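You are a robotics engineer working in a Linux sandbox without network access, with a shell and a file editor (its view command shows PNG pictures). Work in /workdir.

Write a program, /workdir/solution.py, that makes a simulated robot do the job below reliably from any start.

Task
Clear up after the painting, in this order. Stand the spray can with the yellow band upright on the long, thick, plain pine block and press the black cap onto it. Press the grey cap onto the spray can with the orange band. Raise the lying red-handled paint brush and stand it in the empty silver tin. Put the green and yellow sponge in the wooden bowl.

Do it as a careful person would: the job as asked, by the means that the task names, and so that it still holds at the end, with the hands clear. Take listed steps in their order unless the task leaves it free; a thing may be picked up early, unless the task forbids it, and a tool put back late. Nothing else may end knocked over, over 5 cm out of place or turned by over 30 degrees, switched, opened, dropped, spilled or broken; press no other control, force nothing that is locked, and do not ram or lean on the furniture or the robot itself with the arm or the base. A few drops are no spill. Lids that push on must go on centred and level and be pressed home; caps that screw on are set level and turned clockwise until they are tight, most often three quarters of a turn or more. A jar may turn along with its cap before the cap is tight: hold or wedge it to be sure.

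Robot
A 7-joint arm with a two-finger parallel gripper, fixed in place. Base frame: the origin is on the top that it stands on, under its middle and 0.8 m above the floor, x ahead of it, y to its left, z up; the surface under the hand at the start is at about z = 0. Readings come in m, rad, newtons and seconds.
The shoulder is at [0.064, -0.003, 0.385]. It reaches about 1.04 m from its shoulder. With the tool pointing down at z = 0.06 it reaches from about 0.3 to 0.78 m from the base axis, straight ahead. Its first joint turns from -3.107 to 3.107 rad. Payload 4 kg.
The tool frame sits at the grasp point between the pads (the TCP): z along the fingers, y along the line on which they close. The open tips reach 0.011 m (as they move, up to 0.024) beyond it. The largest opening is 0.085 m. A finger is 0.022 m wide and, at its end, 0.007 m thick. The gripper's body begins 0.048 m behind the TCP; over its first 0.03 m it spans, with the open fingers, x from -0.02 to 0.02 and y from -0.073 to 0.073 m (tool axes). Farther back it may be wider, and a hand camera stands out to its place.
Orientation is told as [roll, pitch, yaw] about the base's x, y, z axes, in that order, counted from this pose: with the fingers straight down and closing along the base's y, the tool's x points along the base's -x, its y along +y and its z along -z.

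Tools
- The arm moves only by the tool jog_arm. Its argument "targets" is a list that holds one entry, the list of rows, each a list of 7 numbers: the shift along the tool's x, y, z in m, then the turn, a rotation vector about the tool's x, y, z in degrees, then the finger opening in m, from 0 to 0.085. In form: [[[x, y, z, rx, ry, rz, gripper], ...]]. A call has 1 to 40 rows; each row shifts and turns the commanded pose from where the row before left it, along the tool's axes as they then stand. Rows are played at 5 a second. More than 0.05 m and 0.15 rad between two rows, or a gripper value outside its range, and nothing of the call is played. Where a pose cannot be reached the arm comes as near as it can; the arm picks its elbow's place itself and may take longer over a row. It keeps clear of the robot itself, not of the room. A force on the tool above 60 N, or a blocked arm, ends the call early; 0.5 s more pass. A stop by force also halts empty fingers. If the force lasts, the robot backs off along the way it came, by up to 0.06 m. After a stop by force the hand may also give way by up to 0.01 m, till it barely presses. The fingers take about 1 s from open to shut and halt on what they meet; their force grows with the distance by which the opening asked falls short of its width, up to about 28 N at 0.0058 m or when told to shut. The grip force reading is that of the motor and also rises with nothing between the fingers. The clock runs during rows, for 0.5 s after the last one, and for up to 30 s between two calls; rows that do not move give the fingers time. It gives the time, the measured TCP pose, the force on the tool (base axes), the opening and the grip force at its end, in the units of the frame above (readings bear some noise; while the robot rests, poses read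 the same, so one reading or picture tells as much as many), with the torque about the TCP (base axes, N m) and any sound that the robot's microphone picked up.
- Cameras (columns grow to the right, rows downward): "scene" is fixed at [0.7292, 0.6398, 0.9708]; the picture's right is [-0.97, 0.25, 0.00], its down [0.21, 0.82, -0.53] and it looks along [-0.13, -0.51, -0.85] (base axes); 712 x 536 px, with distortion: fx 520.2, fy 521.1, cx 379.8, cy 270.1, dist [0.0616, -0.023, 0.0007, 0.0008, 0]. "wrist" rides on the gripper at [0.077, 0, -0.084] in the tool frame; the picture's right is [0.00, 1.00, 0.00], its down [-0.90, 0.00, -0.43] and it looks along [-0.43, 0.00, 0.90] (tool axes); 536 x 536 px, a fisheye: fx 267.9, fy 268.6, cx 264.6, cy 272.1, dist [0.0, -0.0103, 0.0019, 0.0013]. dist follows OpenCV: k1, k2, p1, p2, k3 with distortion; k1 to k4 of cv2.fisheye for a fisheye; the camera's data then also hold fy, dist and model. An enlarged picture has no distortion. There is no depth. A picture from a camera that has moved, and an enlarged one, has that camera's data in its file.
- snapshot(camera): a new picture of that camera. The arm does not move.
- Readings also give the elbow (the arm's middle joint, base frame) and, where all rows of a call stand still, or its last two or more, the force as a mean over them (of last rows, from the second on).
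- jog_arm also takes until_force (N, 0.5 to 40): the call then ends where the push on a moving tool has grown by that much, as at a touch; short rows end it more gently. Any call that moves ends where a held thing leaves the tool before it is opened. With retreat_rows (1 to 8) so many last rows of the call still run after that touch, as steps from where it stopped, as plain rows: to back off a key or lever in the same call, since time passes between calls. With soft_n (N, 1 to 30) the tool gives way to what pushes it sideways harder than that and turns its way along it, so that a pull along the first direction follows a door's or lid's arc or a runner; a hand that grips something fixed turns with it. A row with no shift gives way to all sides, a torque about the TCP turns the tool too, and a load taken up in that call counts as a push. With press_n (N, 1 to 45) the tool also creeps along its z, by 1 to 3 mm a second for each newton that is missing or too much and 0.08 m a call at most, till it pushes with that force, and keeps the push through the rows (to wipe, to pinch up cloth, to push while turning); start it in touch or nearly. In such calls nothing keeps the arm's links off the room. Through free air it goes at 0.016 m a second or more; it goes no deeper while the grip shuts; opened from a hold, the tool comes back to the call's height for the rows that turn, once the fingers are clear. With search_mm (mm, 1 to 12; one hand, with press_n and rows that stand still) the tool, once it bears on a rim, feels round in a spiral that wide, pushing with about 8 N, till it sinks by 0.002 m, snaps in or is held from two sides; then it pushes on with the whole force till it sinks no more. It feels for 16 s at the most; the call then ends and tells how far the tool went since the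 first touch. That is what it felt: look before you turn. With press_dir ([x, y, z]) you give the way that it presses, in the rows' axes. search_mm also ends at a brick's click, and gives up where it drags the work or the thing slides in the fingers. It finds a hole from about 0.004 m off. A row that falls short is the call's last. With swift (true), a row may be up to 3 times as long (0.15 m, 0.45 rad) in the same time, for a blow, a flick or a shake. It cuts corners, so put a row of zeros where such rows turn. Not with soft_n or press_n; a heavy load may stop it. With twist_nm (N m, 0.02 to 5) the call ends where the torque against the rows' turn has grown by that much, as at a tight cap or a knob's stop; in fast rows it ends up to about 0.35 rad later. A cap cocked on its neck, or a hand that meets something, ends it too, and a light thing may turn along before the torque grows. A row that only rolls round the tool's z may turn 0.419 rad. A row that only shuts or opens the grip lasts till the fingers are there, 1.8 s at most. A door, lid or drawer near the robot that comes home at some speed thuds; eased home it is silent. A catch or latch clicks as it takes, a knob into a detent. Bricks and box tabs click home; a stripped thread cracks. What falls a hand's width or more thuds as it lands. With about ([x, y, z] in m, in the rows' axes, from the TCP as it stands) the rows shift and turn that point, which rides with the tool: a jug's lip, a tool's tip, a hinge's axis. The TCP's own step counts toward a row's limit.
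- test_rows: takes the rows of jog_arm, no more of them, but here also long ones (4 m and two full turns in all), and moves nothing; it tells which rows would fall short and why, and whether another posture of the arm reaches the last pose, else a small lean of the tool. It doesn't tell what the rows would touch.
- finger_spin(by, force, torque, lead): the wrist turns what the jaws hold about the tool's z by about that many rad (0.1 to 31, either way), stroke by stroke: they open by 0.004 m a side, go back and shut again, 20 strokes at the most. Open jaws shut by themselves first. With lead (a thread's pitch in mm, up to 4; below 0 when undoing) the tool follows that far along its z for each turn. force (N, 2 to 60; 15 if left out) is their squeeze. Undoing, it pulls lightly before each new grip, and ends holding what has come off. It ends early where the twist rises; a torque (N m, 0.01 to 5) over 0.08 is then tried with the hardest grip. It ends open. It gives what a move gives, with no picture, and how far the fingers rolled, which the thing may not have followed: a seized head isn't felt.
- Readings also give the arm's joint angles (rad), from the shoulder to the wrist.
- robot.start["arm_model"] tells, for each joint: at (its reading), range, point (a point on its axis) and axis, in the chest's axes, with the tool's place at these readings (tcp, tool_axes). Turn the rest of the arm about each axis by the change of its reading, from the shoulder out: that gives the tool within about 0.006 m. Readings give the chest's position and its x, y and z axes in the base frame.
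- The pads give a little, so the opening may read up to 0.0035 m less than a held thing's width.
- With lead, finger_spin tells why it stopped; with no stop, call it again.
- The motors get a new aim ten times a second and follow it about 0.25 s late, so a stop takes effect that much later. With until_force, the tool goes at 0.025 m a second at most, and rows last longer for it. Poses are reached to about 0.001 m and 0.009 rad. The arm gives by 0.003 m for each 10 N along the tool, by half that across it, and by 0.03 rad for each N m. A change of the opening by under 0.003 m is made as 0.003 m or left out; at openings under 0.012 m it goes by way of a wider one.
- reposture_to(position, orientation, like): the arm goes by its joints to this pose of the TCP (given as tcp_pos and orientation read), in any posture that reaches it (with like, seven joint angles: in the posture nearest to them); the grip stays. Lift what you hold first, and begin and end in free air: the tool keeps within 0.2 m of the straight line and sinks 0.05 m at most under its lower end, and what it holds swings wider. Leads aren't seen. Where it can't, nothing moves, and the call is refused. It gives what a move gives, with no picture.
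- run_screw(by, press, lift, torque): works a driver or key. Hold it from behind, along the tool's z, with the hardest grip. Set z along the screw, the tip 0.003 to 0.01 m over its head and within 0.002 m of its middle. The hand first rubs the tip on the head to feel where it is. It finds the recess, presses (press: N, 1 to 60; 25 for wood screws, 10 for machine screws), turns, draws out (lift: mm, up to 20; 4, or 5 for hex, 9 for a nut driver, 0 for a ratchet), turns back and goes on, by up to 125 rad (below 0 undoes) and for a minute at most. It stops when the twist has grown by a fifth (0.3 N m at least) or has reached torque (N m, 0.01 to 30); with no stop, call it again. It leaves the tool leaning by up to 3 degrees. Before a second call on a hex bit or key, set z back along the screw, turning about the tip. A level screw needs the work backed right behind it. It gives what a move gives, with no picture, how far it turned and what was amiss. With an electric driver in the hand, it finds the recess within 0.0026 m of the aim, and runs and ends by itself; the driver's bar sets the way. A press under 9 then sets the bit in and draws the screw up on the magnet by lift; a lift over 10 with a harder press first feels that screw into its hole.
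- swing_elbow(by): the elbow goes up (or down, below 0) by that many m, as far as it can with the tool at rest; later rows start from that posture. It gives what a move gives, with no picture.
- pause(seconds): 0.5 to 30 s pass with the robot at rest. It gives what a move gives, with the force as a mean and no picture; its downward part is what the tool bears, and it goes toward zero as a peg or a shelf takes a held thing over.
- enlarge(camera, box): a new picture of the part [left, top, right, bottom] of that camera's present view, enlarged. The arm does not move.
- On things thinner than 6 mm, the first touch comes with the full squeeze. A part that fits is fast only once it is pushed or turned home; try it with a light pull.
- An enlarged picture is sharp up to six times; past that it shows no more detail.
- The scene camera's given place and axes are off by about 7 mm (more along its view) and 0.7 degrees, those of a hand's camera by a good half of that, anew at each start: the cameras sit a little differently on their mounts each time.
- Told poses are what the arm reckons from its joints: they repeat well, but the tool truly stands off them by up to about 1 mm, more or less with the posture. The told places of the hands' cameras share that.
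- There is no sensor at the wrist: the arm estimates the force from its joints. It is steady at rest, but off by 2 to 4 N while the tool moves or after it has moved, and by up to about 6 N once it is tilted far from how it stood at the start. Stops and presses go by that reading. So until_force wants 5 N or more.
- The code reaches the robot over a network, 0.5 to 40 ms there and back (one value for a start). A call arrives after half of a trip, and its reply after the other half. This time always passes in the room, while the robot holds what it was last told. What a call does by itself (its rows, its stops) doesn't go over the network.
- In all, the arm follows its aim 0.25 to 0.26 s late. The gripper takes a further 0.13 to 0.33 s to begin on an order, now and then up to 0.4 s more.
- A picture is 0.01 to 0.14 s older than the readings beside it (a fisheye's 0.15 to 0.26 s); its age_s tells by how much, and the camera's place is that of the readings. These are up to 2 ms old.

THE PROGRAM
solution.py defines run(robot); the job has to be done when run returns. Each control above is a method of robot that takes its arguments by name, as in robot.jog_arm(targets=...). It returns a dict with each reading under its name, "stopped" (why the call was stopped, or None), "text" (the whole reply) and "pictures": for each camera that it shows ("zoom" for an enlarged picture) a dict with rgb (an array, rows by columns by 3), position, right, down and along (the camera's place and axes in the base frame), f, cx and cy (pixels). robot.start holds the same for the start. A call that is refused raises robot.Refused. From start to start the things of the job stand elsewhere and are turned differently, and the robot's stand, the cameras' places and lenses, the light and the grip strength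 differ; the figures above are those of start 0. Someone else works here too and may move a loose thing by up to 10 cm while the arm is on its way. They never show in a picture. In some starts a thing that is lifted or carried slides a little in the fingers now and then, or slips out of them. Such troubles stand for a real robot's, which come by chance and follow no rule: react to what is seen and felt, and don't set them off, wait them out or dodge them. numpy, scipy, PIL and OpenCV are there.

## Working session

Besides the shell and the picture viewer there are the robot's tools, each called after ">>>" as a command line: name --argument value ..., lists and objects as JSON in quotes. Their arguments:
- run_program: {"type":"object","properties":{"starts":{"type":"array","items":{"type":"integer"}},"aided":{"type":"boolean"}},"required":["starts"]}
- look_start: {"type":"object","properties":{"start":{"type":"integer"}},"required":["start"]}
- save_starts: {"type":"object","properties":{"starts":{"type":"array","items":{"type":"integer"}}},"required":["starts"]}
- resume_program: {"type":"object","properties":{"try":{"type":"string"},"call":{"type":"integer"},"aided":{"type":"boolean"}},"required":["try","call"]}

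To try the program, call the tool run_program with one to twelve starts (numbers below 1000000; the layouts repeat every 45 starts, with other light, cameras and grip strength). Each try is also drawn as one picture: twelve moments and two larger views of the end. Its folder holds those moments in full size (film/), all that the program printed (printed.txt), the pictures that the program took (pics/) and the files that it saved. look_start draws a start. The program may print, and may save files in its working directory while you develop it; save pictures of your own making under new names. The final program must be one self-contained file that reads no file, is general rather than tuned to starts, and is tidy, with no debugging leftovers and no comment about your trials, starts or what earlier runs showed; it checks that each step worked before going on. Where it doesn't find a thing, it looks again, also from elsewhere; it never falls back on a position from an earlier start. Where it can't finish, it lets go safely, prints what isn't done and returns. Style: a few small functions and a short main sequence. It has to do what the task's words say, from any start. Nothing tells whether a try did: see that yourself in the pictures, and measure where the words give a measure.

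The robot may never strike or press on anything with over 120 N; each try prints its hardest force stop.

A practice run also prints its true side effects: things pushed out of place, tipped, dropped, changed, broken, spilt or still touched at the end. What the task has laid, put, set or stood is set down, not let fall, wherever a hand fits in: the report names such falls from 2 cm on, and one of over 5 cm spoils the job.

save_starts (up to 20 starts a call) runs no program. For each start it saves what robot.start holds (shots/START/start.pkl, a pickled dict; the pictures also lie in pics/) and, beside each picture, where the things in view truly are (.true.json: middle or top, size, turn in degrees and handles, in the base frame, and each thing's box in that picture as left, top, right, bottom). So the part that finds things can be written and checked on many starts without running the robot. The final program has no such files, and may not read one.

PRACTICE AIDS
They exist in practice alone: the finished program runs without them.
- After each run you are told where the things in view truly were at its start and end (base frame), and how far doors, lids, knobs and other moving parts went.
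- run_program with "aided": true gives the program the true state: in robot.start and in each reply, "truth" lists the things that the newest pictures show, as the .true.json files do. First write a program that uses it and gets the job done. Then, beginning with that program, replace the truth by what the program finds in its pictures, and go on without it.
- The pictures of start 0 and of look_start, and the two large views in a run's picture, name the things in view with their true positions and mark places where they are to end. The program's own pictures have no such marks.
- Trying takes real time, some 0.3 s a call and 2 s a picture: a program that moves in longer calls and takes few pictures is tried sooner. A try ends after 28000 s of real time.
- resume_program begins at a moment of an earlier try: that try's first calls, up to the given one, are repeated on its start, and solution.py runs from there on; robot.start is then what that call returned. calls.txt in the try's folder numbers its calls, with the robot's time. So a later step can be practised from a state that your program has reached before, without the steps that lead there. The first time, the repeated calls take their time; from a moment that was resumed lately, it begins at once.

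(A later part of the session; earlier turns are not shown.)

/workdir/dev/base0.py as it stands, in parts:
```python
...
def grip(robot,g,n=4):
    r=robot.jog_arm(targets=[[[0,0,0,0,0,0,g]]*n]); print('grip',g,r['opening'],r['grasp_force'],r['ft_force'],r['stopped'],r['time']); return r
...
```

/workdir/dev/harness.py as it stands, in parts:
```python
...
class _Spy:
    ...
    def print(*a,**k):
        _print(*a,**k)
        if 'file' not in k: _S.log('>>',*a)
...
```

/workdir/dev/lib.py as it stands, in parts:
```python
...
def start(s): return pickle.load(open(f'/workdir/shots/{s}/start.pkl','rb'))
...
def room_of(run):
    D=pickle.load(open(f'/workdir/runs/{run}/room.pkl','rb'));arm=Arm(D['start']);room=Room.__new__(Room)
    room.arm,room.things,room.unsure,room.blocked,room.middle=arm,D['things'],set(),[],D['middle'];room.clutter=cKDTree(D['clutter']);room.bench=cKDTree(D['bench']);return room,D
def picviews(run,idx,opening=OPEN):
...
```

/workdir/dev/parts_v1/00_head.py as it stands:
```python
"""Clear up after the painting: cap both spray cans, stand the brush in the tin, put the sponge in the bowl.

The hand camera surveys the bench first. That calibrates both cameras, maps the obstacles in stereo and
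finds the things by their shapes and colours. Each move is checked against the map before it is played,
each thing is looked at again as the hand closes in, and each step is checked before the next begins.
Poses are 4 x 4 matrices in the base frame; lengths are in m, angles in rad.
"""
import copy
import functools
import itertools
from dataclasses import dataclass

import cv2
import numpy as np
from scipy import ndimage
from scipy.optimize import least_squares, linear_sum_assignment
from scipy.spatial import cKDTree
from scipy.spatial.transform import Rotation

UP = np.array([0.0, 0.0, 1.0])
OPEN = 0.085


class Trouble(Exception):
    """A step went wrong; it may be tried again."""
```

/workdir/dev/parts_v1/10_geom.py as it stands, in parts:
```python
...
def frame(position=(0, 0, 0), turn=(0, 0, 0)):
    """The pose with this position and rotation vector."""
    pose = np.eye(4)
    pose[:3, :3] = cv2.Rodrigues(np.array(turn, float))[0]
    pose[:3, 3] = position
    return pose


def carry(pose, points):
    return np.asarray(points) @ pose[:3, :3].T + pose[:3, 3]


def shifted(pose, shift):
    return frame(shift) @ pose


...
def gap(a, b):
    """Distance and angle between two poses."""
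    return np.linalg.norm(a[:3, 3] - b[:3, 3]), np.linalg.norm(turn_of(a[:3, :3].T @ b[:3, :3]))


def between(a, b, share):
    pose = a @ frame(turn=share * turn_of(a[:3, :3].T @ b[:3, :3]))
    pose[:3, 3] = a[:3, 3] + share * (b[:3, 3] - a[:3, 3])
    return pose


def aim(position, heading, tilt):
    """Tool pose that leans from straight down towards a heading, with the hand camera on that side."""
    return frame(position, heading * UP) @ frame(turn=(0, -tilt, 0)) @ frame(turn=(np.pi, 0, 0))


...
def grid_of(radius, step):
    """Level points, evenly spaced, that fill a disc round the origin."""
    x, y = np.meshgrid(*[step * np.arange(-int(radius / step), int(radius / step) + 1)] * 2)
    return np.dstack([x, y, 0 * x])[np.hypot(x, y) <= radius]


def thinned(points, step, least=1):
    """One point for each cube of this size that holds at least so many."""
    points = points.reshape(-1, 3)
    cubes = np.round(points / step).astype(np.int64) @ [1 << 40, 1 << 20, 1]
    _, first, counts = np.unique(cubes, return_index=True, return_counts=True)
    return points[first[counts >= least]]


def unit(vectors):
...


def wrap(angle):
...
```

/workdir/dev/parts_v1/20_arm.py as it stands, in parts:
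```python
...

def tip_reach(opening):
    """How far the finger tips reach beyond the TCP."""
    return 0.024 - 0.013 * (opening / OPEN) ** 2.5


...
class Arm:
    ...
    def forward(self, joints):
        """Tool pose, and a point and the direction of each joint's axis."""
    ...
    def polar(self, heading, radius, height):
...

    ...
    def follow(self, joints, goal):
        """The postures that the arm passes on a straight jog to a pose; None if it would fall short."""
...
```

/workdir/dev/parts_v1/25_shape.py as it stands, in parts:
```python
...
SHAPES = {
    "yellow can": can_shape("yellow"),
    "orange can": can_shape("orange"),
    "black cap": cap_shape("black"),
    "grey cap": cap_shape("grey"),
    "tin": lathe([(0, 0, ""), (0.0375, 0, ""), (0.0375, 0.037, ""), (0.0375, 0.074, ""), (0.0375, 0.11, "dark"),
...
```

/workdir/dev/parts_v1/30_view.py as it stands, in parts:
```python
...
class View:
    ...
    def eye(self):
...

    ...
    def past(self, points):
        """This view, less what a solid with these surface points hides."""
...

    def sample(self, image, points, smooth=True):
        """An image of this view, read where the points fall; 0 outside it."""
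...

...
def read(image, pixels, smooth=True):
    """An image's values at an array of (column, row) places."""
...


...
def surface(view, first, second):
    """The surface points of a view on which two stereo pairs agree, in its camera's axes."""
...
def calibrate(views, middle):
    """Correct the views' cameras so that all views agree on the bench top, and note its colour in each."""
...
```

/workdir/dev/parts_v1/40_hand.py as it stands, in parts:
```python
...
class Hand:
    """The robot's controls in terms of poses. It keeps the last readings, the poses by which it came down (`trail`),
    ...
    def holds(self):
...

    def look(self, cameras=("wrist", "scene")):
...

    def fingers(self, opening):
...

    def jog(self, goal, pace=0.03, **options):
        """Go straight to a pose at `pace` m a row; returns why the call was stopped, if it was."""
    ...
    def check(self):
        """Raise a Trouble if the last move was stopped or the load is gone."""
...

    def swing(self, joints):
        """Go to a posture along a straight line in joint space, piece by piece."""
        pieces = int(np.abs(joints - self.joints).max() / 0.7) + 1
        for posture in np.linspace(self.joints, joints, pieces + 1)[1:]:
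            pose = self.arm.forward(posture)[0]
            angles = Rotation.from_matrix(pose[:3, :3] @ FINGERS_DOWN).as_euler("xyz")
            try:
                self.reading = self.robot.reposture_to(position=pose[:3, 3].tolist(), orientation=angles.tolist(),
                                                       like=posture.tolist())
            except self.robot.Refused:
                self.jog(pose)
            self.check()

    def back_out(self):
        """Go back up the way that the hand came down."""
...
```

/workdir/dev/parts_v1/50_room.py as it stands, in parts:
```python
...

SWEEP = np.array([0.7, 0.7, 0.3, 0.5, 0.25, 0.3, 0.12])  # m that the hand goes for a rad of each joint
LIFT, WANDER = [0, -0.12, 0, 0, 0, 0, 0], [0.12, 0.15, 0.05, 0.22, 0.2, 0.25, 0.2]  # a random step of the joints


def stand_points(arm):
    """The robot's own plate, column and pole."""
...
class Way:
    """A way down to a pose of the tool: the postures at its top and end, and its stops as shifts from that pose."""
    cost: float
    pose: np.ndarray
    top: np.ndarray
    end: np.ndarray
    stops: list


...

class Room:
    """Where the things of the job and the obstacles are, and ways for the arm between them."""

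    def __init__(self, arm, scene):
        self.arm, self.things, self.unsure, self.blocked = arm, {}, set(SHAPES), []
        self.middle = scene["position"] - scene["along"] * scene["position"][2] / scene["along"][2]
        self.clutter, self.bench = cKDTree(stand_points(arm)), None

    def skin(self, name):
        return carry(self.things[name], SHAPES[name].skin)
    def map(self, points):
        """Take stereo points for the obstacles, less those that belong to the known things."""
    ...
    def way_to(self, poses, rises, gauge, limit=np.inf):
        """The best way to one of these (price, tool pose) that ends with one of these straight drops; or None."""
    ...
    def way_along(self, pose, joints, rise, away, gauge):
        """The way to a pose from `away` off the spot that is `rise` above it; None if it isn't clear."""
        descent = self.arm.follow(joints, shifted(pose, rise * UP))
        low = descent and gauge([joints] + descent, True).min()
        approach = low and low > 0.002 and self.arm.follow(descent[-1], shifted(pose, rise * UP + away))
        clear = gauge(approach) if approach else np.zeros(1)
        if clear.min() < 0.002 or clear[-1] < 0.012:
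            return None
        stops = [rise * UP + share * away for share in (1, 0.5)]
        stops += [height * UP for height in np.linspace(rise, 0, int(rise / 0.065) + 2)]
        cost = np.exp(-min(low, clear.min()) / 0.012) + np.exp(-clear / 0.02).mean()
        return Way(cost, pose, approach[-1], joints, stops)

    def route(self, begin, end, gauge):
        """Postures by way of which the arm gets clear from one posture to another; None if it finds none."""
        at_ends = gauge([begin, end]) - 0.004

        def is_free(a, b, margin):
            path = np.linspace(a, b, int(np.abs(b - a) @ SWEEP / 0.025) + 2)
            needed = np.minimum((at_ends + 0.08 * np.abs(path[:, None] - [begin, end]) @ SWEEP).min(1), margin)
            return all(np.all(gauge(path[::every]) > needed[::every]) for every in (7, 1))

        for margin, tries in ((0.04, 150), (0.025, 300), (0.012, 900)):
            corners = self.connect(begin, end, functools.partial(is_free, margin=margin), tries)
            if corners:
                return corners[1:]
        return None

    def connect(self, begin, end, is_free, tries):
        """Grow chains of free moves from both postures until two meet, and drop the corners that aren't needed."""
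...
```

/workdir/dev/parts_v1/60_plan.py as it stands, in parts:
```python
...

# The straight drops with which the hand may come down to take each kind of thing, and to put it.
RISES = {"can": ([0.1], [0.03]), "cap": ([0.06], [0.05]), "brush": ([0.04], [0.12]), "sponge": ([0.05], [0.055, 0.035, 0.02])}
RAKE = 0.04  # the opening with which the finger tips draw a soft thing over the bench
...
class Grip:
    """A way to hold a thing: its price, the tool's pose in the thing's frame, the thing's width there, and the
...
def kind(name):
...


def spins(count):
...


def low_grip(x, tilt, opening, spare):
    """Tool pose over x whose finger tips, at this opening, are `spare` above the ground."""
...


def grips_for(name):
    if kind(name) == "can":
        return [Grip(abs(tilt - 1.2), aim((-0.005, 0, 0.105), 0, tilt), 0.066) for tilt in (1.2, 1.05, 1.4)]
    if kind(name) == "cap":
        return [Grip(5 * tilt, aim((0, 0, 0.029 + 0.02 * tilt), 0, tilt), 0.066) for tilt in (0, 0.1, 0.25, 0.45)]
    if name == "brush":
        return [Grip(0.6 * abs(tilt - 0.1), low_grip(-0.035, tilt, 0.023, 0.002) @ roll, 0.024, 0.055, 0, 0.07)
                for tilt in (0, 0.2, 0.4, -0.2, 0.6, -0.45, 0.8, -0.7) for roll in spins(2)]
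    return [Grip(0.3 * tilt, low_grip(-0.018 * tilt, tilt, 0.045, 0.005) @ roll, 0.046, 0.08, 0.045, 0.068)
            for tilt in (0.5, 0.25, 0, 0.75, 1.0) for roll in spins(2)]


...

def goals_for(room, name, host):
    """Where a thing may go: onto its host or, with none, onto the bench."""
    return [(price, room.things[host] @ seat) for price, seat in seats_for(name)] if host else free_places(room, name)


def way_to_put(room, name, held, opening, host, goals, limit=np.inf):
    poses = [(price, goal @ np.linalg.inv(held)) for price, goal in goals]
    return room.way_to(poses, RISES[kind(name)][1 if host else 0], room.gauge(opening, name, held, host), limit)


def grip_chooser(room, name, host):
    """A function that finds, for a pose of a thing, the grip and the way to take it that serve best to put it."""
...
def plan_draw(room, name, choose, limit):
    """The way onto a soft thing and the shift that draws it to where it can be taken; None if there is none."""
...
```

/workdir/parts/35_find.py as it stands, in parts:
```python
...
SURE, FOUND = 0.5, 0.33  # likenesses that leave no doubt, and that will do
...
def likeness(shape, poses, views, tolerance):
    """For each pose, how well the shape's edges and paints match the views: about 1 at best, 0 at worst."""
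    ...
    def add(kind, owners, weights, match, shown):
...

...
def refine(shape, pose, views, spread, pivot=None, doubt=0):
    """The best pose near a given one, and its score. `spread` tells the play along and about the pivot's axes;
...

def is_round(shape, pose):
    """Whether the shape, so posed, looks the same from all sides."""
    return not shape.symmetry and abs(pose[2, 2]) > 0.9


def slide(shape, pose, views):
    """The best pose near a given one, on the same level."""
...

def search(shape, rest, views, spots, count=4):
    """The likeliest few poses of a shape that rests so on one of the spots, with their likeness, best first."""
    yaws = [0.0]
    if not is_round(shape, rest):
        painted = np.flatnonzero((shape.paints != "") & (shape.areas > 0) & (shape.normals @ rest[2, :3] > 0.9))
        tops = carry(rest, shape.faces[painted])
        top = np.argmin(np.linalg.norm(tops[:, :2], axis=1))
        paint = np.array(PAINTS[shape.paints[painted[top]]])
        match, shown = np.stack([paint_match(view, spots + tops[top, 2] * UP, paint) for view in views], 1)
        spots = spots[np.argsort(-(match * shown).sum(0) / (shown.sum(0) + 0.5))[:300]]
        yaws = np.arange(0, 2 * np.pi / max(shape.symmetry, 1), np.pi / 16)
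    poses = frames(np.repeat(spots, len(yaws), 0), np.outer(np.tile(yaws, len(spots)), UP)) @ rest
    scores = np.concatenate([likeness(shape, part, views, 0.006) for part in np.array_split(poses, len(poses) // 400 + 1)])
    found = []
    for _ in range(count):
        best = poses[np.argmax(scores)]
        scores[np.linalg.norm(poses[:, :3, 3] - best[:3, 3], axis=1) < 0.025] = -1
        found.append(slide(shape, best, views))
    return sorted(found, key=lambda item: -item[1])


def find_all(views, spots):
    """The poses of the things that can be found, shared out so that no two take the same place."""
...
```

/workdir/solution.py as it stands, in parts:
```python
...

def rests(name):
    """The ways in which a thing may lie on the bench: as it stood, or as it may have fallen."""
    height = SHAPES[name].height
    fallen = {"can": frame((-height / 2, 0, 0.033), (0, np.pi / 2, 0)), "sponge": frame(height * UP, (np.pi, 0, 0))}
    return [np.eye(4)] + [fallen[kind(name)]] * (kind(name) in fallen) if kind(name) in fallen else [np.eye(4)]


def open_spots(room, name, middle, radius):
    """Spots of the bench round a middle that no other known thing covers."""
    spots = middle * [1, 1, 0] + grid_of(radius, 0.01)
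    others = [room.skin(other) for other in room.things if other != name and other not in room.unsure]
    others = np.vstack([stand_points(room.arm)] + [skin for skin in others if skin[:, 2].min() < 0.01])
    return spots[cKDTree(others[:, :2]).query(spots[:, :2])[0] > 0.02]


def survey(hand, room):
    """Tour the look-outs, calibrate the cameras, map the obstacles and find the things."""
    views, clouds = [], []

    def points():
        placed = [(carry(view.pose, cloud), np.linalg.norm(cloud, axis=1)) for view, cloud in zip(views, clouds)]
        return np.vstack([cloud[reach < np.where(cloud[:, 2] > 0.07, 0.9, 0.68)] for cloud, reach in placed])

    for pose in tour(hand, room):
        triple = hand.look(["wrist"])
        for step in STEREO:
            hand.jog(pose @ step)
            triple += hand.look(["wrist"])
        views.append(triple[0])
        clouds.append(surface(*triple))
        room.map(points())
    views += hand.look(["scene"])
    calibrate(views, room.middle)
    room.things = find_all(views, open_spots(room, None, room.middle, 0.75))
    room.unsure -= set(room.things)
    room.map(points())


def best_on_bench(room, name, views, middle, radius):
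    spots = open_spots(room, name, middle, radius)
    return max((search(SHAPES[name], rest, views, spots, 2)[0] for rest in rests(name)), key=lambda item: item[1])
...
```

```bash
cd /workdir; python - <<'E'
def sub(p,*pairs):
    s=open(p).read()
    for a,b in pairs:
        assert a in s,(p,a); s=s.replace(a,b)
    open(p,'w').write(s)
sub('parts/00_head.py',
("from scipy.spatial import cKDTree","from scipy.sparse.csgraph import dijkstra\nfrom scipy.spatial import cKDTree, distance_matrix"),
('''    """A step went wrong; it may be tried again."""
''','''    """A step went wrong. It may be tried again, but this counts for `weight` tries."""

    def __init__(self, text, weight=1):
        super().__init__(text)
        self.weight = weight
'''))
sub('parts/20_arm.py',("\n\n\ndef tip_reach","\nSWEEP = np.array([0.7, 0.7, 0.3, 0.5, 0.25, 0.3, 0.12])  # m that the hand goes for a rad of each joint\n\n\ndef tip_reach"))
sub('parts/35_find.py',
('''        yaws = np.arange(0, 2 * np.pi / max(shape.symmetry, 1), np.pi / 16)
''','''        rest = shifted(rest, -tops[top] * [1, 1, 0])
        yaws = np.arange(0, 2 * np.pi / max(shape.symmetry, 1), np.pi / 16)
'''),
('''def is_round(shape, pose):''','''def likeliest(guesses):
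    """The best of some (pose, score)."""
    return max(guesses, key=lambda guess: guess[1])


def is_round(shape, pose):'''))
sub('parts/40_hand.py',
("""        pieces = int(np.abs(joints - self.joints).max() / 0.7) + 1
""","""        change = np.abs(joints - self.joints)
        pieces = int(max(change.max() / 0.7, change @ SWEEP / 0.3 if self.load else 0)) + 1
"""),
('''along a straight line in joint space, piece by piece."""''','''along a straight line in joint space, piece by piece; short pieces keep a load slow."""'''))
sub('parts/50_room.py',
("SWEEP = np.array([0.7, 0.7, 0.3, 0.5, 0.25, 0.3, 0.12])  # m that the hand goes for a rad of each joint\n","LOW = 0.035  # the height over the bench at which things are carried, where nothing is in the way\n"),
('''    """A way down to a pose of the tool: the postures at its top and end, and its stops as shifts from that pose."""
    cost: float
    pose: np.ndarray
    top: np.ndarray
    end: np.ndarray
    stops: list
''','''    """A way down to a pose of the tool: its stops, as shifts from that pose, and the postures at the first two
    and at the end."""
    cost: float
    pose: np.ndarray
    stops: list
    top: np.ndarray
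    second: np.ndarray
    end: np.ndarray
'''),
("return Way(cost, pose, approach[-1], joints, stops)","return Way(cost, pose, stops, approach[-1], approach[(len(approach) - 1) // 2], joints)"),
("        self.arm, self.things, self.unsure, self.blocked = arm, {}, set(SHAPES), []\n","        self.arm, self.things, self.unsure, self.snapped, self.blocked = arm, {}, set(SHAPES), set(), []\n"),
('''        at_ends = gauge([begin, end]) - 0.004

        def is_free(a, b, margin):
            path = np.linspace(a, b, int(np.abs(b - a) @ SWEEP / 0.025) + 2)
            needed = np.minimum((at_ends + 0.08 * np.abs(path[:, None] - [begin, end]) @ SWEEP).min(1), margin)
            return all(np.all(gauge(path[::every]) > needed[::every]) for every in (7, 1))

        for margin, tries in ((0.04, 150), (0.025, 300), (0.012, 900)):
            corners = self.connect(begin, end, functools.partial(is_free, margin=margin), tries)
''','''        for margin, tries in ((0.04, 150), (0.025, 300), (0.012, 900)):
            corners = self.connect(begin, end, move_tester([begin, end], gauge, margin), tries)
'''),
('''class Room:
''','''def move_tester(ends, gauge, margin):
    """A function that tells whether a move between two postures keeps a margin; less will do near these ends."""
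    at_ends = gauge(ends) - 0.004

    def is_free(a, b):
        path = np.linspace(a, b, int(np.abs(b - a) @ SWEEP / 0.025) + 2)
        needed = np.minimum((at_ends + 0.08 * np.abs(path[:, None] - ends) @ SWEEP).min(1), margin)
        return all(np.all(gauge(path[::every]) > needed[::every]) for every in (7, 1))

    return is_free


class Room:
'''))
s=open('parts/50_room.py').read().rstrip()+'''

    def corridor(self, begin, end, load):
        """Postures at several heights and to both sides of the line between two, for a hand with these points in it."""
        first, last = self.arm.forward(begin)[0], self.arm.forward(end)[0]
        side = unit(np.cross(UP, last[:3, 3] - first[:3, 3]))
        for share in np.linspace(0, 1, int(np.max(np.divide(gap(first, last), (0.05, 0.25)))) + 2):
            pose = between(first, last, share)
            pose[2, 3] -= carry(pose, load)[:, 2].min()
            for across, height in itertools.product(np.arange(-0.2, 0.21, 0.05), np.arange(LOW, 0.33, 0.04)):
                yield from self.arm.postures(shifted(pose, across * side + height * UP))

    def low_route(self, begin, end, gauge, load):
        """Like `route`, but in short steps that keep a load low and over bare bench, where a fall does least harm."""
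        nodes = np.array([begin, end, *self.corridor(begin, end, load)])
        clear, tools = gauge(nodes), np.array([self.arm.forward(joints)[0] for joints in nodes])
        loads = np.array([carry(tool, load) for tool in tools])
        not_bare = (self.bench.query(loads[:, ::40] * [1, 1, 0])[0] > 0.015).mean(1)
        toll = 1 + 20 * loads[..., 2].min(1).clip(0) * (1 + not_bare) + 4 * np.exp(-clear / 0.025)
        toll[2:][clear[2:] < 0.018] = np.inf
        steps = distance_matrix(tools[:, :3, 3], tools[:, :3, 3]) + 0.04 * distance_matrix(nodes, nodes, p=1)
        costs = np.where(steps < 0.17, (steps + 0.01) * (toll + toll[:, None]), np.inf)
        is_free = move_tester([begin, end], gauge, 0.015)
        for _ in range(40):
            onward, path = dijkstra(costs, indices=1, return_predecessors=True)[1], [0]
            while onward[path[-1]] >= 0:
                path.append(onward[path[-1]])
            if path[-1] != 1:
                break
            closed = [(a, b) for a, b in zip(path, path[1:]) if not is_free(nodes[a], nodes[b])]
            if not closed:
                return list(nodes[path[1:]])
            for a, b in closed:
                costs[a, b] = costs[b, a] = np.inf
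        return self.route(begin, end, gauge)


'''
open('parts/50_room.py','w').write(s)
s=open('parts/60_plan.py').read()
a=s.index('def grips_for');b=s.index('def goals_for')
s=s[:a]+'''def rests(name):
    """The ways in which a thing may lie on the bench: as it should, and as it may have fallen."""
    height = SHAPES[name].height
    flipped = frame(height * UP, (np.pi, 0, 0))
    on_side = frame((-height / 2, 0, 0.033), (0, np.pi / 2, 0))
    on_edge = frame((0, height / 2, 0.031), (np.pi / 2, 0, 0))
    return [np.eye(4)] + {"can": [on_side], "cap": [on_side, flipped], "sponge": [flipped, on_edge]}.get(kind(name), [])


def grips_for(name):
    if kind(name) == "can":
        return [Grip(0.5 * abs(tilt - 1.2) + price, aim((-0.005, 0, 0.105), 0, tilt) @ roll, 0.066)
                for price, roll in zip((0, 0.8), spins(2)) for tilt in (1.2, 1.05, 1.4, 1.75, 2.05)]
    if kind(name) == "cap":
        return [Grip(min(4 * abs(tilt), 1.1) + 0.1 * abs(tilt), aim(0.026 * UP, 0, tilt) @ frame((0, 0, -0.005)), 0.066)
                for tilt in (0, 0.1, 0.25, 0.45, 0.8, -0.7, 1.1, -1.1, 2.3, -2.3, 2.05, 2.55, -2.55)]
    if name == "brush":
        return [Grip(0.6 * abs(tilt - 0.1), low_grip(-0.035, tilt, 0.023, 0.002) @ roll, 0.024, 0.055, 0, 0.07)
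                for tilt in (0, 0.2, 0.4, -0.2, 0.6, -0.45, 0.8, -0.7) for roll in spins(2)]
    return [Grip(0.3 * tilt, np.linalg.inv(rest) @ low_grip(-0.018 * tilt, tilt, squeezed, 0.005) @ roll,
                 squeezed + 0.001, squeezed + 0.035, squeezed, squeezed + 0.023)
            for rest, squeezed in zip(rests(name), (0.045, 0.045, 0.022))
            for tilt in (0.5, 0.25, 0, 0.75, 1.0) for roll in spins(2)]


def seats_for(name):
    """The poses, each with a price, that a thing may end in, in the frame of what takes it."""
    if kind(name) == "can":
        seats = [(20 * abs(x), (x, 0, 0.038), np.eye(4)) for x in (0, 0.03, -0.03)]
    elif kind(name) == "cap":
        seats = [(0, (0, 0, 0.147), np.eye(4))]
    elif name == "brush":
        seats = [(0, (0, 0, 0.113), frame((-0.0085, 0, 0), (0, np.pi / 2, 0)))]
    else:
        seats = [(abs(tilt) + price, (0, 0, 0.018 + 0.03 * abs(tilt)), frame(turn=(0, tilt, 0)) @ rest)
                 for price, rest in zip((0, 0, 1), rests(name)) for tilt in (0, -0.25, 0.25, -0.5)]
    return [(price, frame(place) @ spin @ lean) for price, place, lean in seats for spin in spins(24)]


def free_places(room, name):
    """Poses, each with a price, on bare stretches of the bench that are in easy reach and well off its edge."""
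    arm, shape = room.arm, SHAPES[name]
    others = np.vstack([room.clutter.data] + [room.skin(other) for other in room.things if other != name])
    others = cKDTree(others[others[:, 2] < 0.3, :2])
    spots = [spot for spot in grid_of(0.8, 0.04) if 0.42 < arm.radius(spot) < 0.66]
    twins, goals = spins(shape.symmetry or 2), []
    for rank, rest in enumerate(rests(name)):
        footprint, places = thinned(carry(rest, shape.skin) * [1, 1, 0], 0.03), []
        turns = np.arange(12) * np.pi / 6 if not shape.symmetry else np.array([0, 0.6, -0.6])
        for spot, turn in itertools.product(spots, turns):
            pose = frame(spot, (arm.heading(spot) + turn) * UP)
            outline = carry(pose, footprint)
            margin = others.query(outline[:, :2])[0].min()
            if margin > 0.02 and room.bench.query(spot + 1.3 * (outline - spot))[0].max() < 0.03:
                off_bench = np.mean(room.bench.query(spot + grid_of(0.15, 0.05))[0] > 0.04)
                places.append((rank + 0.03 * abs(wrap(turn)) + np.exp(-margin / 0.05) + 2 * off_bench, pose @ rest))
        goals += sorted(places, key=lambda place: place[0])[:48]
    return [(price, pose @ twin) for price, pose in goals for twin in twins]


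'''+s[b:]
s=s.replace('''RISES = {"can": ([0.1], [0.03]), "cap": ([0.06], [0.05]), "brush": ([0.04], [0.12]), "sponge": ([0.05], [0.055, 0.035, 0.02])}''',
'''RISES = {"can": ([0.1], [0.02]), "cap": ([0.06], [0.045]), "brush": ([0.04], [0.12]),
         "sponge": ([0.05], [0.055, 0.035, 0.02])}''')
s=s.replace("return room.way_to(poses, RISES[kind(name)][1 if host else 0], room.gauge","return room.way_to(poses, RISES[kind(name)][1] if host else [0.02], room.gauge")
s=s.replace("and to put it.\nRISES","and to put it on its host.\nRISES")
open('parts/60_plan.py','w').write(s)
E
cat > parts/70_look.py <<'E'


# ---------------------------------------------------------------- looking round

# Look-outs for the hand camera: heading from the scene's middle, radius, height, and the tool's own heading and tilt.
STATIONS = [(0.05, 0.4, 0.5, -1.3, 1.5), (0.1, 0.54, 0.49, 0, 1.2), (-0.15, 0.42, 0.4, -0.6, 0.35),
            (-0.55, 0.4, 0.42, -0.5, 0.45), (-0.4, 0.68, 0.3, 0, 0.9), (0, 0.7, 0.3, 0, 0.9), (0.4, 0.7, 0.3, 0, 0.8),
            (0.8, 0.66, 0.3, 0, 0.7), (0.3, 0.38, 0.4, 0.4, 0.25), (0.8, 0.38, 0.4, 0, 0.25)]
STEREO = [frame((-0.04, side, -0.019)) for side in (0.045, -0.045)]
# How far each kind of thing may settle on its host, along and about the base's axes.
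PLAY = {"can": [0.01, 0.01, 0, 0, 0, 0], "cap": [0.004, 0.004, 0.005, 0.08, 0.08, 0],
        "brush": [0.012, 0.012, 0.003, 0.2, 0.2, 0.3], "sponge": [0.008, 0.008, 0.005, 0.15, 0.15, 0.2]}


def travel(hand, room, joints):
    route = room.route(hand.joints, joints, room.gauge(hand.opening))
    if not route:
        raise Trouble("no clear way for the arm")
    for posture in route:
        hand.swing(posture)


def visit(hand, room, pose, beside=()):
    """Take the empty hand to a pose if it is well clear there and at the steps `beside` it; tells whether it did."""
    postures = [room.arm.postures(pose @ step)[:1] for step in (np.eye(4), *beside)]
    gauge = room.gauge(hand.opening)
    is_clear = all(postures) and gauge(np.vstack(postures)).min() > 0.035
    route = is_clear and room.route(hand.joints, postures[0][0], gauge)
    for posture in route or ():
        hand.swing(posture)
    return bool(route)


def tour(hand, room):
    """Go round the look-outs, and yield the tool's pose at each."""
    for turn, radius, height, yaw, tilt in STATIONS:
        heading = room.arm.heading(room.middle) + turn
        pose = aim(room.arm.polar(heading, radius, height), heading + yaw, tilt)
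        if visit(hand, room, pose, STEREO):
            yield pose


def vantages(hand, room, middle):
    """Yield where the hand is, if that is near a spot, and then at up to three places that give a view of it."""
    if np.linalg.norm(hand.pose[:3, 3] - middle) < 0.3:
        yield
    poses = [aim(middle, room.arm.heading(middle) + turn, tilt) @ frame((0, 0, -distance))
             for turn in np.arange(-2, 2.1, 0.5) for tilt in (0.3, 0.6, 0.9, 1.15) for distance in (0.2, 0.3)]
    seen = [hand.pose]
    for pose in sorted(poses, key=lambda pose: np.dot(gap(pose, hand.pose), (3, 1))):
        if len(seen) < 4 and all(gap(pose, other)[0] > 0.12 for other in seen) and visit(hand, room, pose):
            seen.append(pose)
            yield


def open_spots(room, name, middle, radius):
    """Spots of the bench round a middle that no other known thing covers."""
    spots = middle * [1, 1, 0] + grid_of(radius, 0.01)
    others = [room.skin(other) for other in room.things if other != name and other not in room.unsure]
    others = np.vstack([stand_points(room.arm)] + [skin for skin in others if skin[:, 2].min() < 0.01])
    return spots[cKDTree(others[:, :2]).query(spots[:, :2])[0] > 0.02]


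def clutter_points(room, view, cloud):
    """The stereo points of a view that are near enough to trust and don't belong to a known thing."""
    points = carry(view.pose, cloud)
    points = points[np.linalg.norm(cloud, axis=1) < np.where(points[:, 2] > 0.07, 0.9, 0.68)]
    for skin in map(room.skin, room.things):
        near = cKDTree(skin).query(points, distance_upper_bound=0.07)[0] < 0.07
        points = points[~near | (view.sample(view.past(skin).mask, points, False) > 0)]
    return points


def survey(hand, room):
    """Tour the look-outs, calibrate the cameras, map the obstacles and find the things."""
    views, clouds = [], []

    def remap():
        room.map(np.vstack([clutter_points(room, view, cloud) for view, cloud in zip(views, clouds)]))

    for pose in tour(hand, room):
        triple = hand.look(["wrist"])
        for step in STEREO:
            hand.jog(pose @ step)
            triple += hand.look(["wrist"])
        views.append(triple[0])
        clouds.append(surface(*triple))
        remap()
    views += hand.look(["scene"])
    calibrate(views, room.middle)
    room.things = find_all(views, open_spots(room, None, room.middle, 0.75))
    room.unsure -= set(room.things)
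    remap()


def best_on_bench(room, name, views, middle, radius):
    spots = open_spots(room, name, middle, radius)
    return likeliest(search(SHAPES[name], rest, views, spots, 2)[0] for rest in rests(name))


def best_on_host(room, name, host, views):
    shape = HANDLE if name == "brush" else SHAPES[name]
    seats = np.array([seat for _, seat in goals_for(room, name, host)])
    seats = seats[np.argsort(-likeness(shape, seats, views, 0.006))[:4]]
    return likeliest(refine(shape, seat, views, PLAY[kind(name)], doubt=0.02) for seat in seats)


def best_nearby(room, name, views):
    """The likeliest pose of a thing near its last one, with its score: on its host, as it was, or fallen."""
    shape, last, host = SHAPES[name], room.things[name], HOSTS.get(name)
    if host in room.things and gap(last * [[1], [1], [0], [1]] + np.diag([0, 0, 1e-9, 0]) if False else last, last)[0] < 1:
        pass


def find_again(hand, room, name):
    pass
E
python - <<'E'
p='/workdir/parts/70_look.py';s=open(p).read()
s=s[:s.index('def best_nearby')]+'''def best_nearby(room, name, views):
    """The likeliest pose of a thing near its last one, with its score: on its host, as it was left, or fallen."""
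    shape, last, host = SHAPES[name], room.things[name], HOSTS.get(name)
    pose, score = last, 0
    if host in room.things and np.linalg.norm((last - room.things[host])[:2, 3]) < 0.15:
        pose, score = best_on_host(room, name, host, views)
    if score > SURE:
        return pose, score
    stayed, there = slide(shape, shifted(last, -room.skin(name)[:, 2].min() * UP * (name != "brush")), views)
    fallen = best_on_bench(room, name, views, last[:3, 3], 0.2)
    return likeliest([(pose, score), (stayed, there + 0.04), fallen])


def find_again(hand, room, name):
    """Look for a thing where it was last, from several sides, and then all over the bench."""
    views, pose, score = [], None, 0
    for _ in vantages(hand, room, room.skin(name).mean(0)) if name in room.things else ():
        views += hand.look()
        pose, score = best_nearby(room, name, views)
        if score > SURE and (len(views) > 2 or gap(pose, room.things[name])[0] < 0.03):
            break
    if score < (FOUND + SURE) / 2 and not (score > FOUND and is_home(room, name, pose)):
        views = [hand.look(["wrist"])[0] for _ in tour(hand, room)] + hand.look(["scene"])
        pose, score = likeliest([(pose, score), best_on_bench(room, name, views, room.middle, 0.75)])
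    if score < FOUND:
        raise Trouble(f"the {name} is nowhere to be seen", weight=4)
    room.things[name] = pose
    room.unsure.discard(name)


def follow_load(hand, views):
    """Note how the thing in the hand has slid or swung between the pads."""
    shape, tool = PINCHED_SPONGE if hand.load == "sponge" else SHAPES[hand.load], hand.pose
    before = likeness(shape, (tool @ hand.held)[None], views, 0.0015)[0]
    pose, score = likeliest(refine(shape, tool @ hand.held, views, size * np.array([0.004, 0, 0.004, 0, 0.05, 0]),
                                   pivot=tool, doubt=0.12) for size in (1, 4))
    if score > max(0.22, before + 0.015):
        hand.held = np.linalg.inv(tool) @ pose


def follow_thing(room, name, views):
    """Bring a resting thing's pose up to date; raises a Trouble if its place is in view but empty."""
    shape, last = SHAPES[name], room.things[name]
    shown = [view.sample(view.mask, room.skin(name), False).mean() for view in views]
    pose, score = slide(shape, last, views)
    if score < SURE and max(shown) > 0.4:
        rest = shifted(last, -last[:3, 3] * [1, 1, 0])
        other, likeness_there = search(shape, rest, views, open_spots(room, name, last[:3, 3], 0.14), 2)[0]
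        if likeness_there > max(FOUND, score + 0.08):
            pose, score = other, likeness_there
    if score > FOUND and (shown[0] > 0.3 or gap(pose, last)[0] > 0.006):
        room.things[name] = pose
    if score < 0.22 and max(shown) > 0.7:
        room.unsure.add(name)
        raise Trouble(f"the {name} isn't where it was")


def watch(hand, room, name):
    """Look at what the hand holds and at the thing that it is heading for."""
    views = hand.look()
    hand.check()
    if hand.load:
        follow_load(hand, views)
        views = [view.past(carry(hand.pose @ hand.held, SHAPES[hand.load].skin)) for view in views]
    if name:
        follow_thing(room, name, views)
'''
s=s.replace('''    stayed, there = slide(shape, shifted(last, -room.skin(name)[:, 2].min() * UP * (name != "brush")), views)
    fallen = best_on_bench(room, name, views, last[:3, 3], 0.2)
    return likeliest([(pose, score), (stayed, there + 0.04), fallen])
''','''    stayed, there = slide(shape, last, views)
    return likeliest([(pose, score), (stayed, there + 0.03), best_on_bench(room, name, views, last[:3, 3], 0.2)])
''')
open(p,'w').write(s)
E
cat > parts/80_act.py <<'E'


# ---------------------------------------------------------------- handling

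def keep_watch(hand, room, target, way, wanted):
    """Look, and raise a Trouble if the tool's last pose as now known, `wanted()`, is no longer that of the way."""
    watch(hand, room, target)
    if np.any(np.greater(gap(wanted(), way.pose), (0.015, 0.2))):
        raise Trouble("things have moved", weight=0.5)


def close_in(hand, room, target, way, stops, wanted):
    """Go down a way, looking at the target and correcting the aim at each stop."""
    for stop in stops:
        for _ in range(3):
            goal = shifted(wanted(), stop)
            if hand.jog(goal, until_force=9) or gap(hand.pose, goal)[0] > 0.01:
                if not hand.load or hand.holds():
                    room.blocked.append(way.pose)
                raise Trouble(hand.reading["stopped"] or "the hand fell short")
            keep_watch(hand, room, target, way, wanted)
            if np.all(np.less(gap(hand.pose, shifted(wanted(), stop)), (0.003, 0.05))):
                break
        hand.trail.append(hand.pose)


def reach_for(hand, room, name, way, opening, stops):
    """Bring the empty hand down a way to a thing; returns the way's last pose, corrected for where the thing is."""
    relative = np.linalg.inv(room.things[name]) @ way.pose
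    travel(hand, room, way.top)
    hand.fingers(opening)
    close_in(hand, room, name, way, stops, lambda: room.things[name] @ relative)
    return room.things[name] @ relative


def take(hand, room, name, grip, way):
    reach_for(hand, room, name, way, grip.taking, way.stops)
    hand.fingers(grip.holding)
    if not hand.holds() or abs(hand.opening - grip.width) > 0.007:
        hand.fingers(grip.taking)
        room.unsure.add(name)
        raise Trouble("the fingers missed it")
    hand.load, hand.held, hand.grip = name, np.linalg.inv(grip.pose), grip
    room.snapped.discard(name)
    hand.trail = [shifted(hand.pose, LOW * UP)]
    hand.back_out()
    watch(hand, room, None)


def draw(hand, room, name, way, shift):
    """Draw a soft thing over the bench under the finger tips."""
    pose = reach_for(hand, room, name, way, RAKE, way.stops[:-1])
    hand.trail = [shifted(pose, shift + 0.1 * UP)]
    room.things[name] = shifted(room.things[name], shift)
    room.unsure.add(name)
    for goal in (pose, shifted(pose, shift)):
        hand.jog(goal, pace=0.007, until_force=15)
        hand.check()
    hand.back_out()


def fetch(hand, room, name, host, limit):
    """Take a thing with a grip that serves to put it on its host or, failing that, to lay it more handily."""
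    choose = grip_chooser(room, name, host)
    if plan := choose(room.things[name], limit):
        take(hand, room, name, *plan)
    elif name == "sponge" and (plan := plan_draw(room, name, choose, limit)):
        draw(hand, room, name, *plan)
    elif plan := grip_chooser(room, name, None)(room.things[name], limit + 1):
        take(hand, room, name, *plan)
    else:
        room.unsure.add(name)
        raise Trouble("no way to take it", weight=2)


def bring(hand, room, host, way, wanted):
    """Carry the load to the second stop of a way, with an eye on it and on the host."""
    gauge, load = room.gauge(hand.opening, hand.load, hand.held), carry(hand.held, SHAPES[hand.load].skin)
    route = room.low_route(hand.joints, way.second, gauge, load)
    if not route:
        room.blocked.append(way.pose)
        raise Trouble("no clear way for the arm")
    for left, posture in zip(range(len(route), 0, -1), route):
        hand.swing(posture)
        if left % 2 == 0:
            keep_watch(hand, room, host, way, wanted)
    hand.trail = [shifted(way.pose, way.stops[0])]


def press_home(hand):
    """Push the held cap down, a little at a time, until it snaps on; then ease off."""
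    for _ in range(24):
        if "snap" in str(hand.reading.get("heard")) or hand.reading["ft_force"][2] > 48:
            break
        hand.jog(shifted(hand.pose, -0.0015 * UP))
    snapped = "snap" in str(hand.reading.get("heard"))
    hand.jog(shifted(hand.pose, max(hand.reading["ft_force"][2] - 3, 0) / 3300 * UP))
    if not snapped:
        raise Trouble("it didn't snap on", weight=2)


def let_go(hand, room, pose):
    """Open the fingers on a thing that should now be at this pose, and back away."""
    room.things[hand.load] = pose
    room.unsure.add(hand.load)
    hand.load = hand.held = None
    hand.fingers(hand.grip.leaving)
    hand.back_out()


def put(hand, room, host, limit):
    """Set the held thing down on its host or, if there is no good way to that, on a free place of the bench."""
    name = hand.load
    way = host and way_to_put(room, name, hand.held, hand.grip.leaving, host, goals_for(room, name, host), limit)
    if not way:
        host, way = None, way_to_put(room, name, hand.held, hand.grip.leaving, None, free_places(room, name))
    if not way:
        raise Trouble("no way to put it down", weight=4)
    seat = np.linalg.inv(room.things.get(host, np.eye(4))) @ way.pose @ hand.held

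    def wanted():
        return room.things.get(host, np.eye(4)) @ seat @ np.linalg.inv(hand.held)

    bring(hand, room, host, way, wanted)
    close_in(hand, room, host, way, way.stops[1:-1], wanted)
    hand.jog(shifted(wanted(), -0.006 * UP), pace=0.0015, until_force=6)
    short, is_capping = gap(hand.pose, wanted())[0], host and kind(name) == "cap"
    if is_capping and hand.holds() and abs(short - 0.03) < 0.006:
        hand.held = hand.held @ rests(name)[2]
        raise Trouble("it is upside down")
    if short > 0.02 or not hand.holds():
        raise Trouble("it didn't come down to its place")
    if is_capping:
        press_home(hand)
        room.snapped.add(name)
    let_go(hand, room, wanted() @ hand.held)


def note_loss(hand, room):
    """Mark a lost load, and its host if that is near, to be looked for, and plan to rise clear of them."""
    name, below = hand.load, hand.pose[:3, 3] * [1, 1, 0]
    if np.linalg.norm(room.things[HOSTS[name]][:2, 3] - below[:2]) < 0.15:
        room.unsure.add(HOSTS[name])
    room.things[name] = frame(below)
    room.unsure.add(name)
    hand.load = hand.held = None
    gauge = room.gauge(hand.opening, name)
    for rise in () if hand.trail and hand.trail[0][2, 3] > hand.pose[2, 3] + 0.04 else (0.12, 0.08, 0.04):
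        path = room.arm.follow(hand.joints, shifted(hand.pose, rise * UP))
        if path and gauge(path).min() > 0.005:
            hand.trail = [shifted(hand.pose, rise * UP)]
            break


def recover(hand, room):
    """After a trouble: note a lost load, and get back into free air."""
    for _ in range(4):
        try:
            hand.reading = hand.robot.pause(seconds=1)
            if hand.load and not hand.holds():
                note_loss(hand, room)
            hand.back_out()
            return
        except Trouble as trouble:
            print(f"backing out: {trouble}")
    hand.trail = []
E
cat > parts/90_main.py <<'E'


# ---------------------------------------------------------------- the job

# Each thing with its host, in the order of the job.
HOSTS = {"yellow can": "block", "black cap": "yellow can", "grey cap": "orange can", "brush": "tin", "sponge": "bowl"}
# Where the middle of each kind of thing belongs in the frame of its host, and how far it may be off.
HOMES = {"can": ((0, 0, 0.128), (0.068, 0.015, 0.01)), "cap": ((0, 0, 0.173), (0.025, 0.025, 0.015)),
         "brush": ((0, 0, 0.11), (0.04, 0.04, 0.025)), "sponge": ((0, 0, 0.04), (0.04, 0.04, 0.025))}
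TRIES = 12


def is_home(room, name, pose):
    """Whether a thing at this pose is on its host; a cap must also have snapped on."""
    if HOSTS.get(name) not in room.things or (kind(name) == "cap" and name not in room.snapped):
        return False
    middle = carry(np.linalg.inv(room.things[HOSTS[name]]) @ pose, SHAPES[name].height / 2 * UP)
    place, leeway = HOMES[kind(name)]
    return bool(np.all(np.abs(middle - place) < leeway))


def steps_left(hand, room):
    """The things that haven't been seen on their hosts, in order."""
    return [name for name in HOSTS
            if name in room.unsure or name == hand.load or not is_home(room, name, room.things[name])]


def advance(hand, room, name, limit):
    """Do what comes next to get a thing onto its host; `limit` is the highest price that a plan may have."""
    host = HOSTS[name]
    if hand.load:
        put(hand, room, host if hand.load == name and host not in room.unsure else None, limit)
    elif host in room.unsure or name in room.unsure:
        find_again(hand, room, host if host in room.unsure else name)
    elif room.things[host][2, 2] < 0.9:
        raise Trouble(f"the {host} has fallen over", weight=TRIES)
    else:
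        fetch(hand, room, name, host, limit)


def run(robot):
    hand = Hand(robot)
    room = Room(hand.arm, robot.start["pictures"]["scene"])
    survey(hand, room)
    tries = dict.fromkeys(HOSTS, 0.0)
    while name := next((name for name in steps_left(hand, room) if tries[name] < TRIES), None):
        try:
            advance(hand, room, name, 3.5 + 0.5 * tries[name])
            tries[name] += 0.2
        except Trouble as trouble:
            print(f"{name}: {trouble}")
            tries[name] += trouble.weight
            recover(hand, room)
    for name in steps_left(hand, room):
        print(f"not done: {name} to {HOSTS[name]}")
E
sed -i 's/room.arm,room.things,room.unsure,room.blocked,room.middle=arm/room.snapped=set();room.arm,room.things,room.unsure,room.blocked,room.middle=arm/' dev/lib.py
cat > dev/plan5.py <<'E'
exec(open('/workdir/dev/lib.py').read())
from multiprocessing import Pool
cv2.setNumThreads(1)
def carry_plan(R,n,h,g,a,lim=3.5):
    held=np.linalg.inv(g.pose);b=h and way_to_put(R,n,held,g.leaving,h,goals_for(R,n,h),lim)
    if not b: h=None;b=way_to_put(R,n,held,g.leaving,None,free_places(R,n))
    q=R.arm.follow(a.end,shifted(a.pose,LOW*UP))[-1];load=carry(held,SHAPES[n].skin);t=time.time();fb=[]
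    R.route=lambda *x:(fb.append(1),Room.route(R,*x))[1]
    r=R.low_route(q,b.second,R.gauge(g.width,n,held),load)
    z=[round(100*carry(R.arm.forward(x)[0],load)[:,2].min()) for x in r] if r else None
    return b,h,held,f'{a.cost:.1f}+{b.cost:.1f} {"RRT" if fb else ""}{z} {time.time()-t:.0f}s '
def step(R,n):
    o='';t=time.time()
    for k in range(4):
        h=HOSTS[n];ch=grip_chooser(R,n,h);B=ch(R.things[n],3.5)
        if not B and n=='sponge':
            d=plan_draw(R,n,ch,3.5)
            if d: R.things[n]=shifted(R.things[n],d[1]);o+=f'draw{np.linalg.norm(d[1]):.2f} ';continue
        if not B: B=grip_chooser(R,n,None)(R.things[n],4.5);o+='stage '
        if not B: o+='NONE';break
        g,a=B;gi=[i for i,x in enumerate(grips_for(n)) if np.allclose(x.pose,g.pose)][0]
        b,h,held,txt=carry_plan(R,n,h,g,a);o+=f'g{gi} '+txt;R.things[n]=b.pose@held
        if h: break
        o+=f'up{R.things[n][2,2]:.0f} '
    return o+f'T{time.time()-t:.0f}'
def one(run):
    R,D=room_of(run);return run+''.join(f'\n   {n}: '+step(R,n) for n in HOSTS)
if __name__=='__main__':
    for o in Pool(2).imap(one,sys.argv[1:]): print(o,flush=True)
E
dev/build.sh final; time python dev/plan5.py 018_start0 019_start47 019_start61 019_start77 019_start87 019_start101
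```

```text
1412 solution.py
018_start0
   yellow can: g0 0.1+0.3 [3, 3, 7, 10] 1s T1
   black cap: g0 0.4+0.3 [4, 8, 16, 24, 28] 1s T1
   grey cap: g0 0.2+0.3 [12, 20, 24] 1s T1
   brush: g3 0.4+0.5 [8, 8, 12, 8, 3, 3, 14] 2s T3
   sponge: g1 0.5+0.9 [3, 3, 3, 3, 7, 11] 2s T5
019_start47
   yellow can: g0 0.1+0.4 [4, 4, 4, 4, 8, 10] 1s T2
   black cap: g1 1.0+0.3 [8, 16, 24, 28] 1s T1
   grey cap: g0 0.3+0.3 [12, 20, 24] 0s T1
   brush: g1 0.4+0.5 RRT[12, 17] 2s T3
   sponge: draw0.05 g3 0.4+1.9 [3, 7, 7, 7, 8] 1s T9
019_start61
   yellow can: g0 0.1+0.4 [7, 10] 1s T1
   black cap: g0 0.1+0.3 [8, 16, 24, 28] 1s T1
   grey cap: g0 0.1+0.3 [12, 20, 24] 1s T1
   brush: g2 0.3+0.6 [3, 3, 3, 11, 17] 1s T2
   sponge: draw0.21 g1 0.4+1.2 [4, 8, 16, 20, 16, 12, 9] 1s T14
019_start77
   yellow can: g0 0.1+0.3 [4, 8, 10] 1s T2
   black cap: g0 0.2+0.3 [8, 15, 23, 28] 1s T1
   grey cap: g0 0.1+0.3 [12, 19, 24] 1s T1
   brush: stage g10 0.7+0.6 [4, 8, 8, 8, 4, 7] 2s up1 g2 0.3+1.3 RRT[20, 21, 16] 2s T5
   sponge: draw0.14 g3 1.3+1.8 [3, 3, 3, 3, 3, 3, 8] 2s T13
019_start87
   yellow can: g0 0.1+0.2 [3, 8, 10] 0s T1
   black cap: g0 0.1+0.3 [3, 7, 15, 23, 28] 0s T1
   grey cap: g0 0.2+0.3 [11, 19, 24] 0s T1
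   brush: stage g11 0.6+1.2 [7, 7, 3, 7, 3, 3, 7] 1s up1 g2 0.4+0.6 [3, 3, 7, 11, 15, 11, 3, 7, 17] 2s T5
   sponge: draw0.21 g3 1.0+0.6 [4, 4, 4, 4, 4, 3, 3, 7, 12] 1s T11
019_start101
   yellow can: g0 0.1+0.5 [4, 4, 4, 8, 10] 1s T1
   black cap: g0 0.1+0.3 [8, 20, 24, 28] 0s T0
   grey cap: g0 0.1+0.3 [4, 12, 20, 24] 0s T1
   brush: g3 0.5+0.4 RRT[20, 16] 2s T2
   sponge: draw0.05 g6 0.9+1.1 RRT[21, 14, 10] 2s T7
real	0m48.446s
user	1m32.868s
sys	0m0.743s
```

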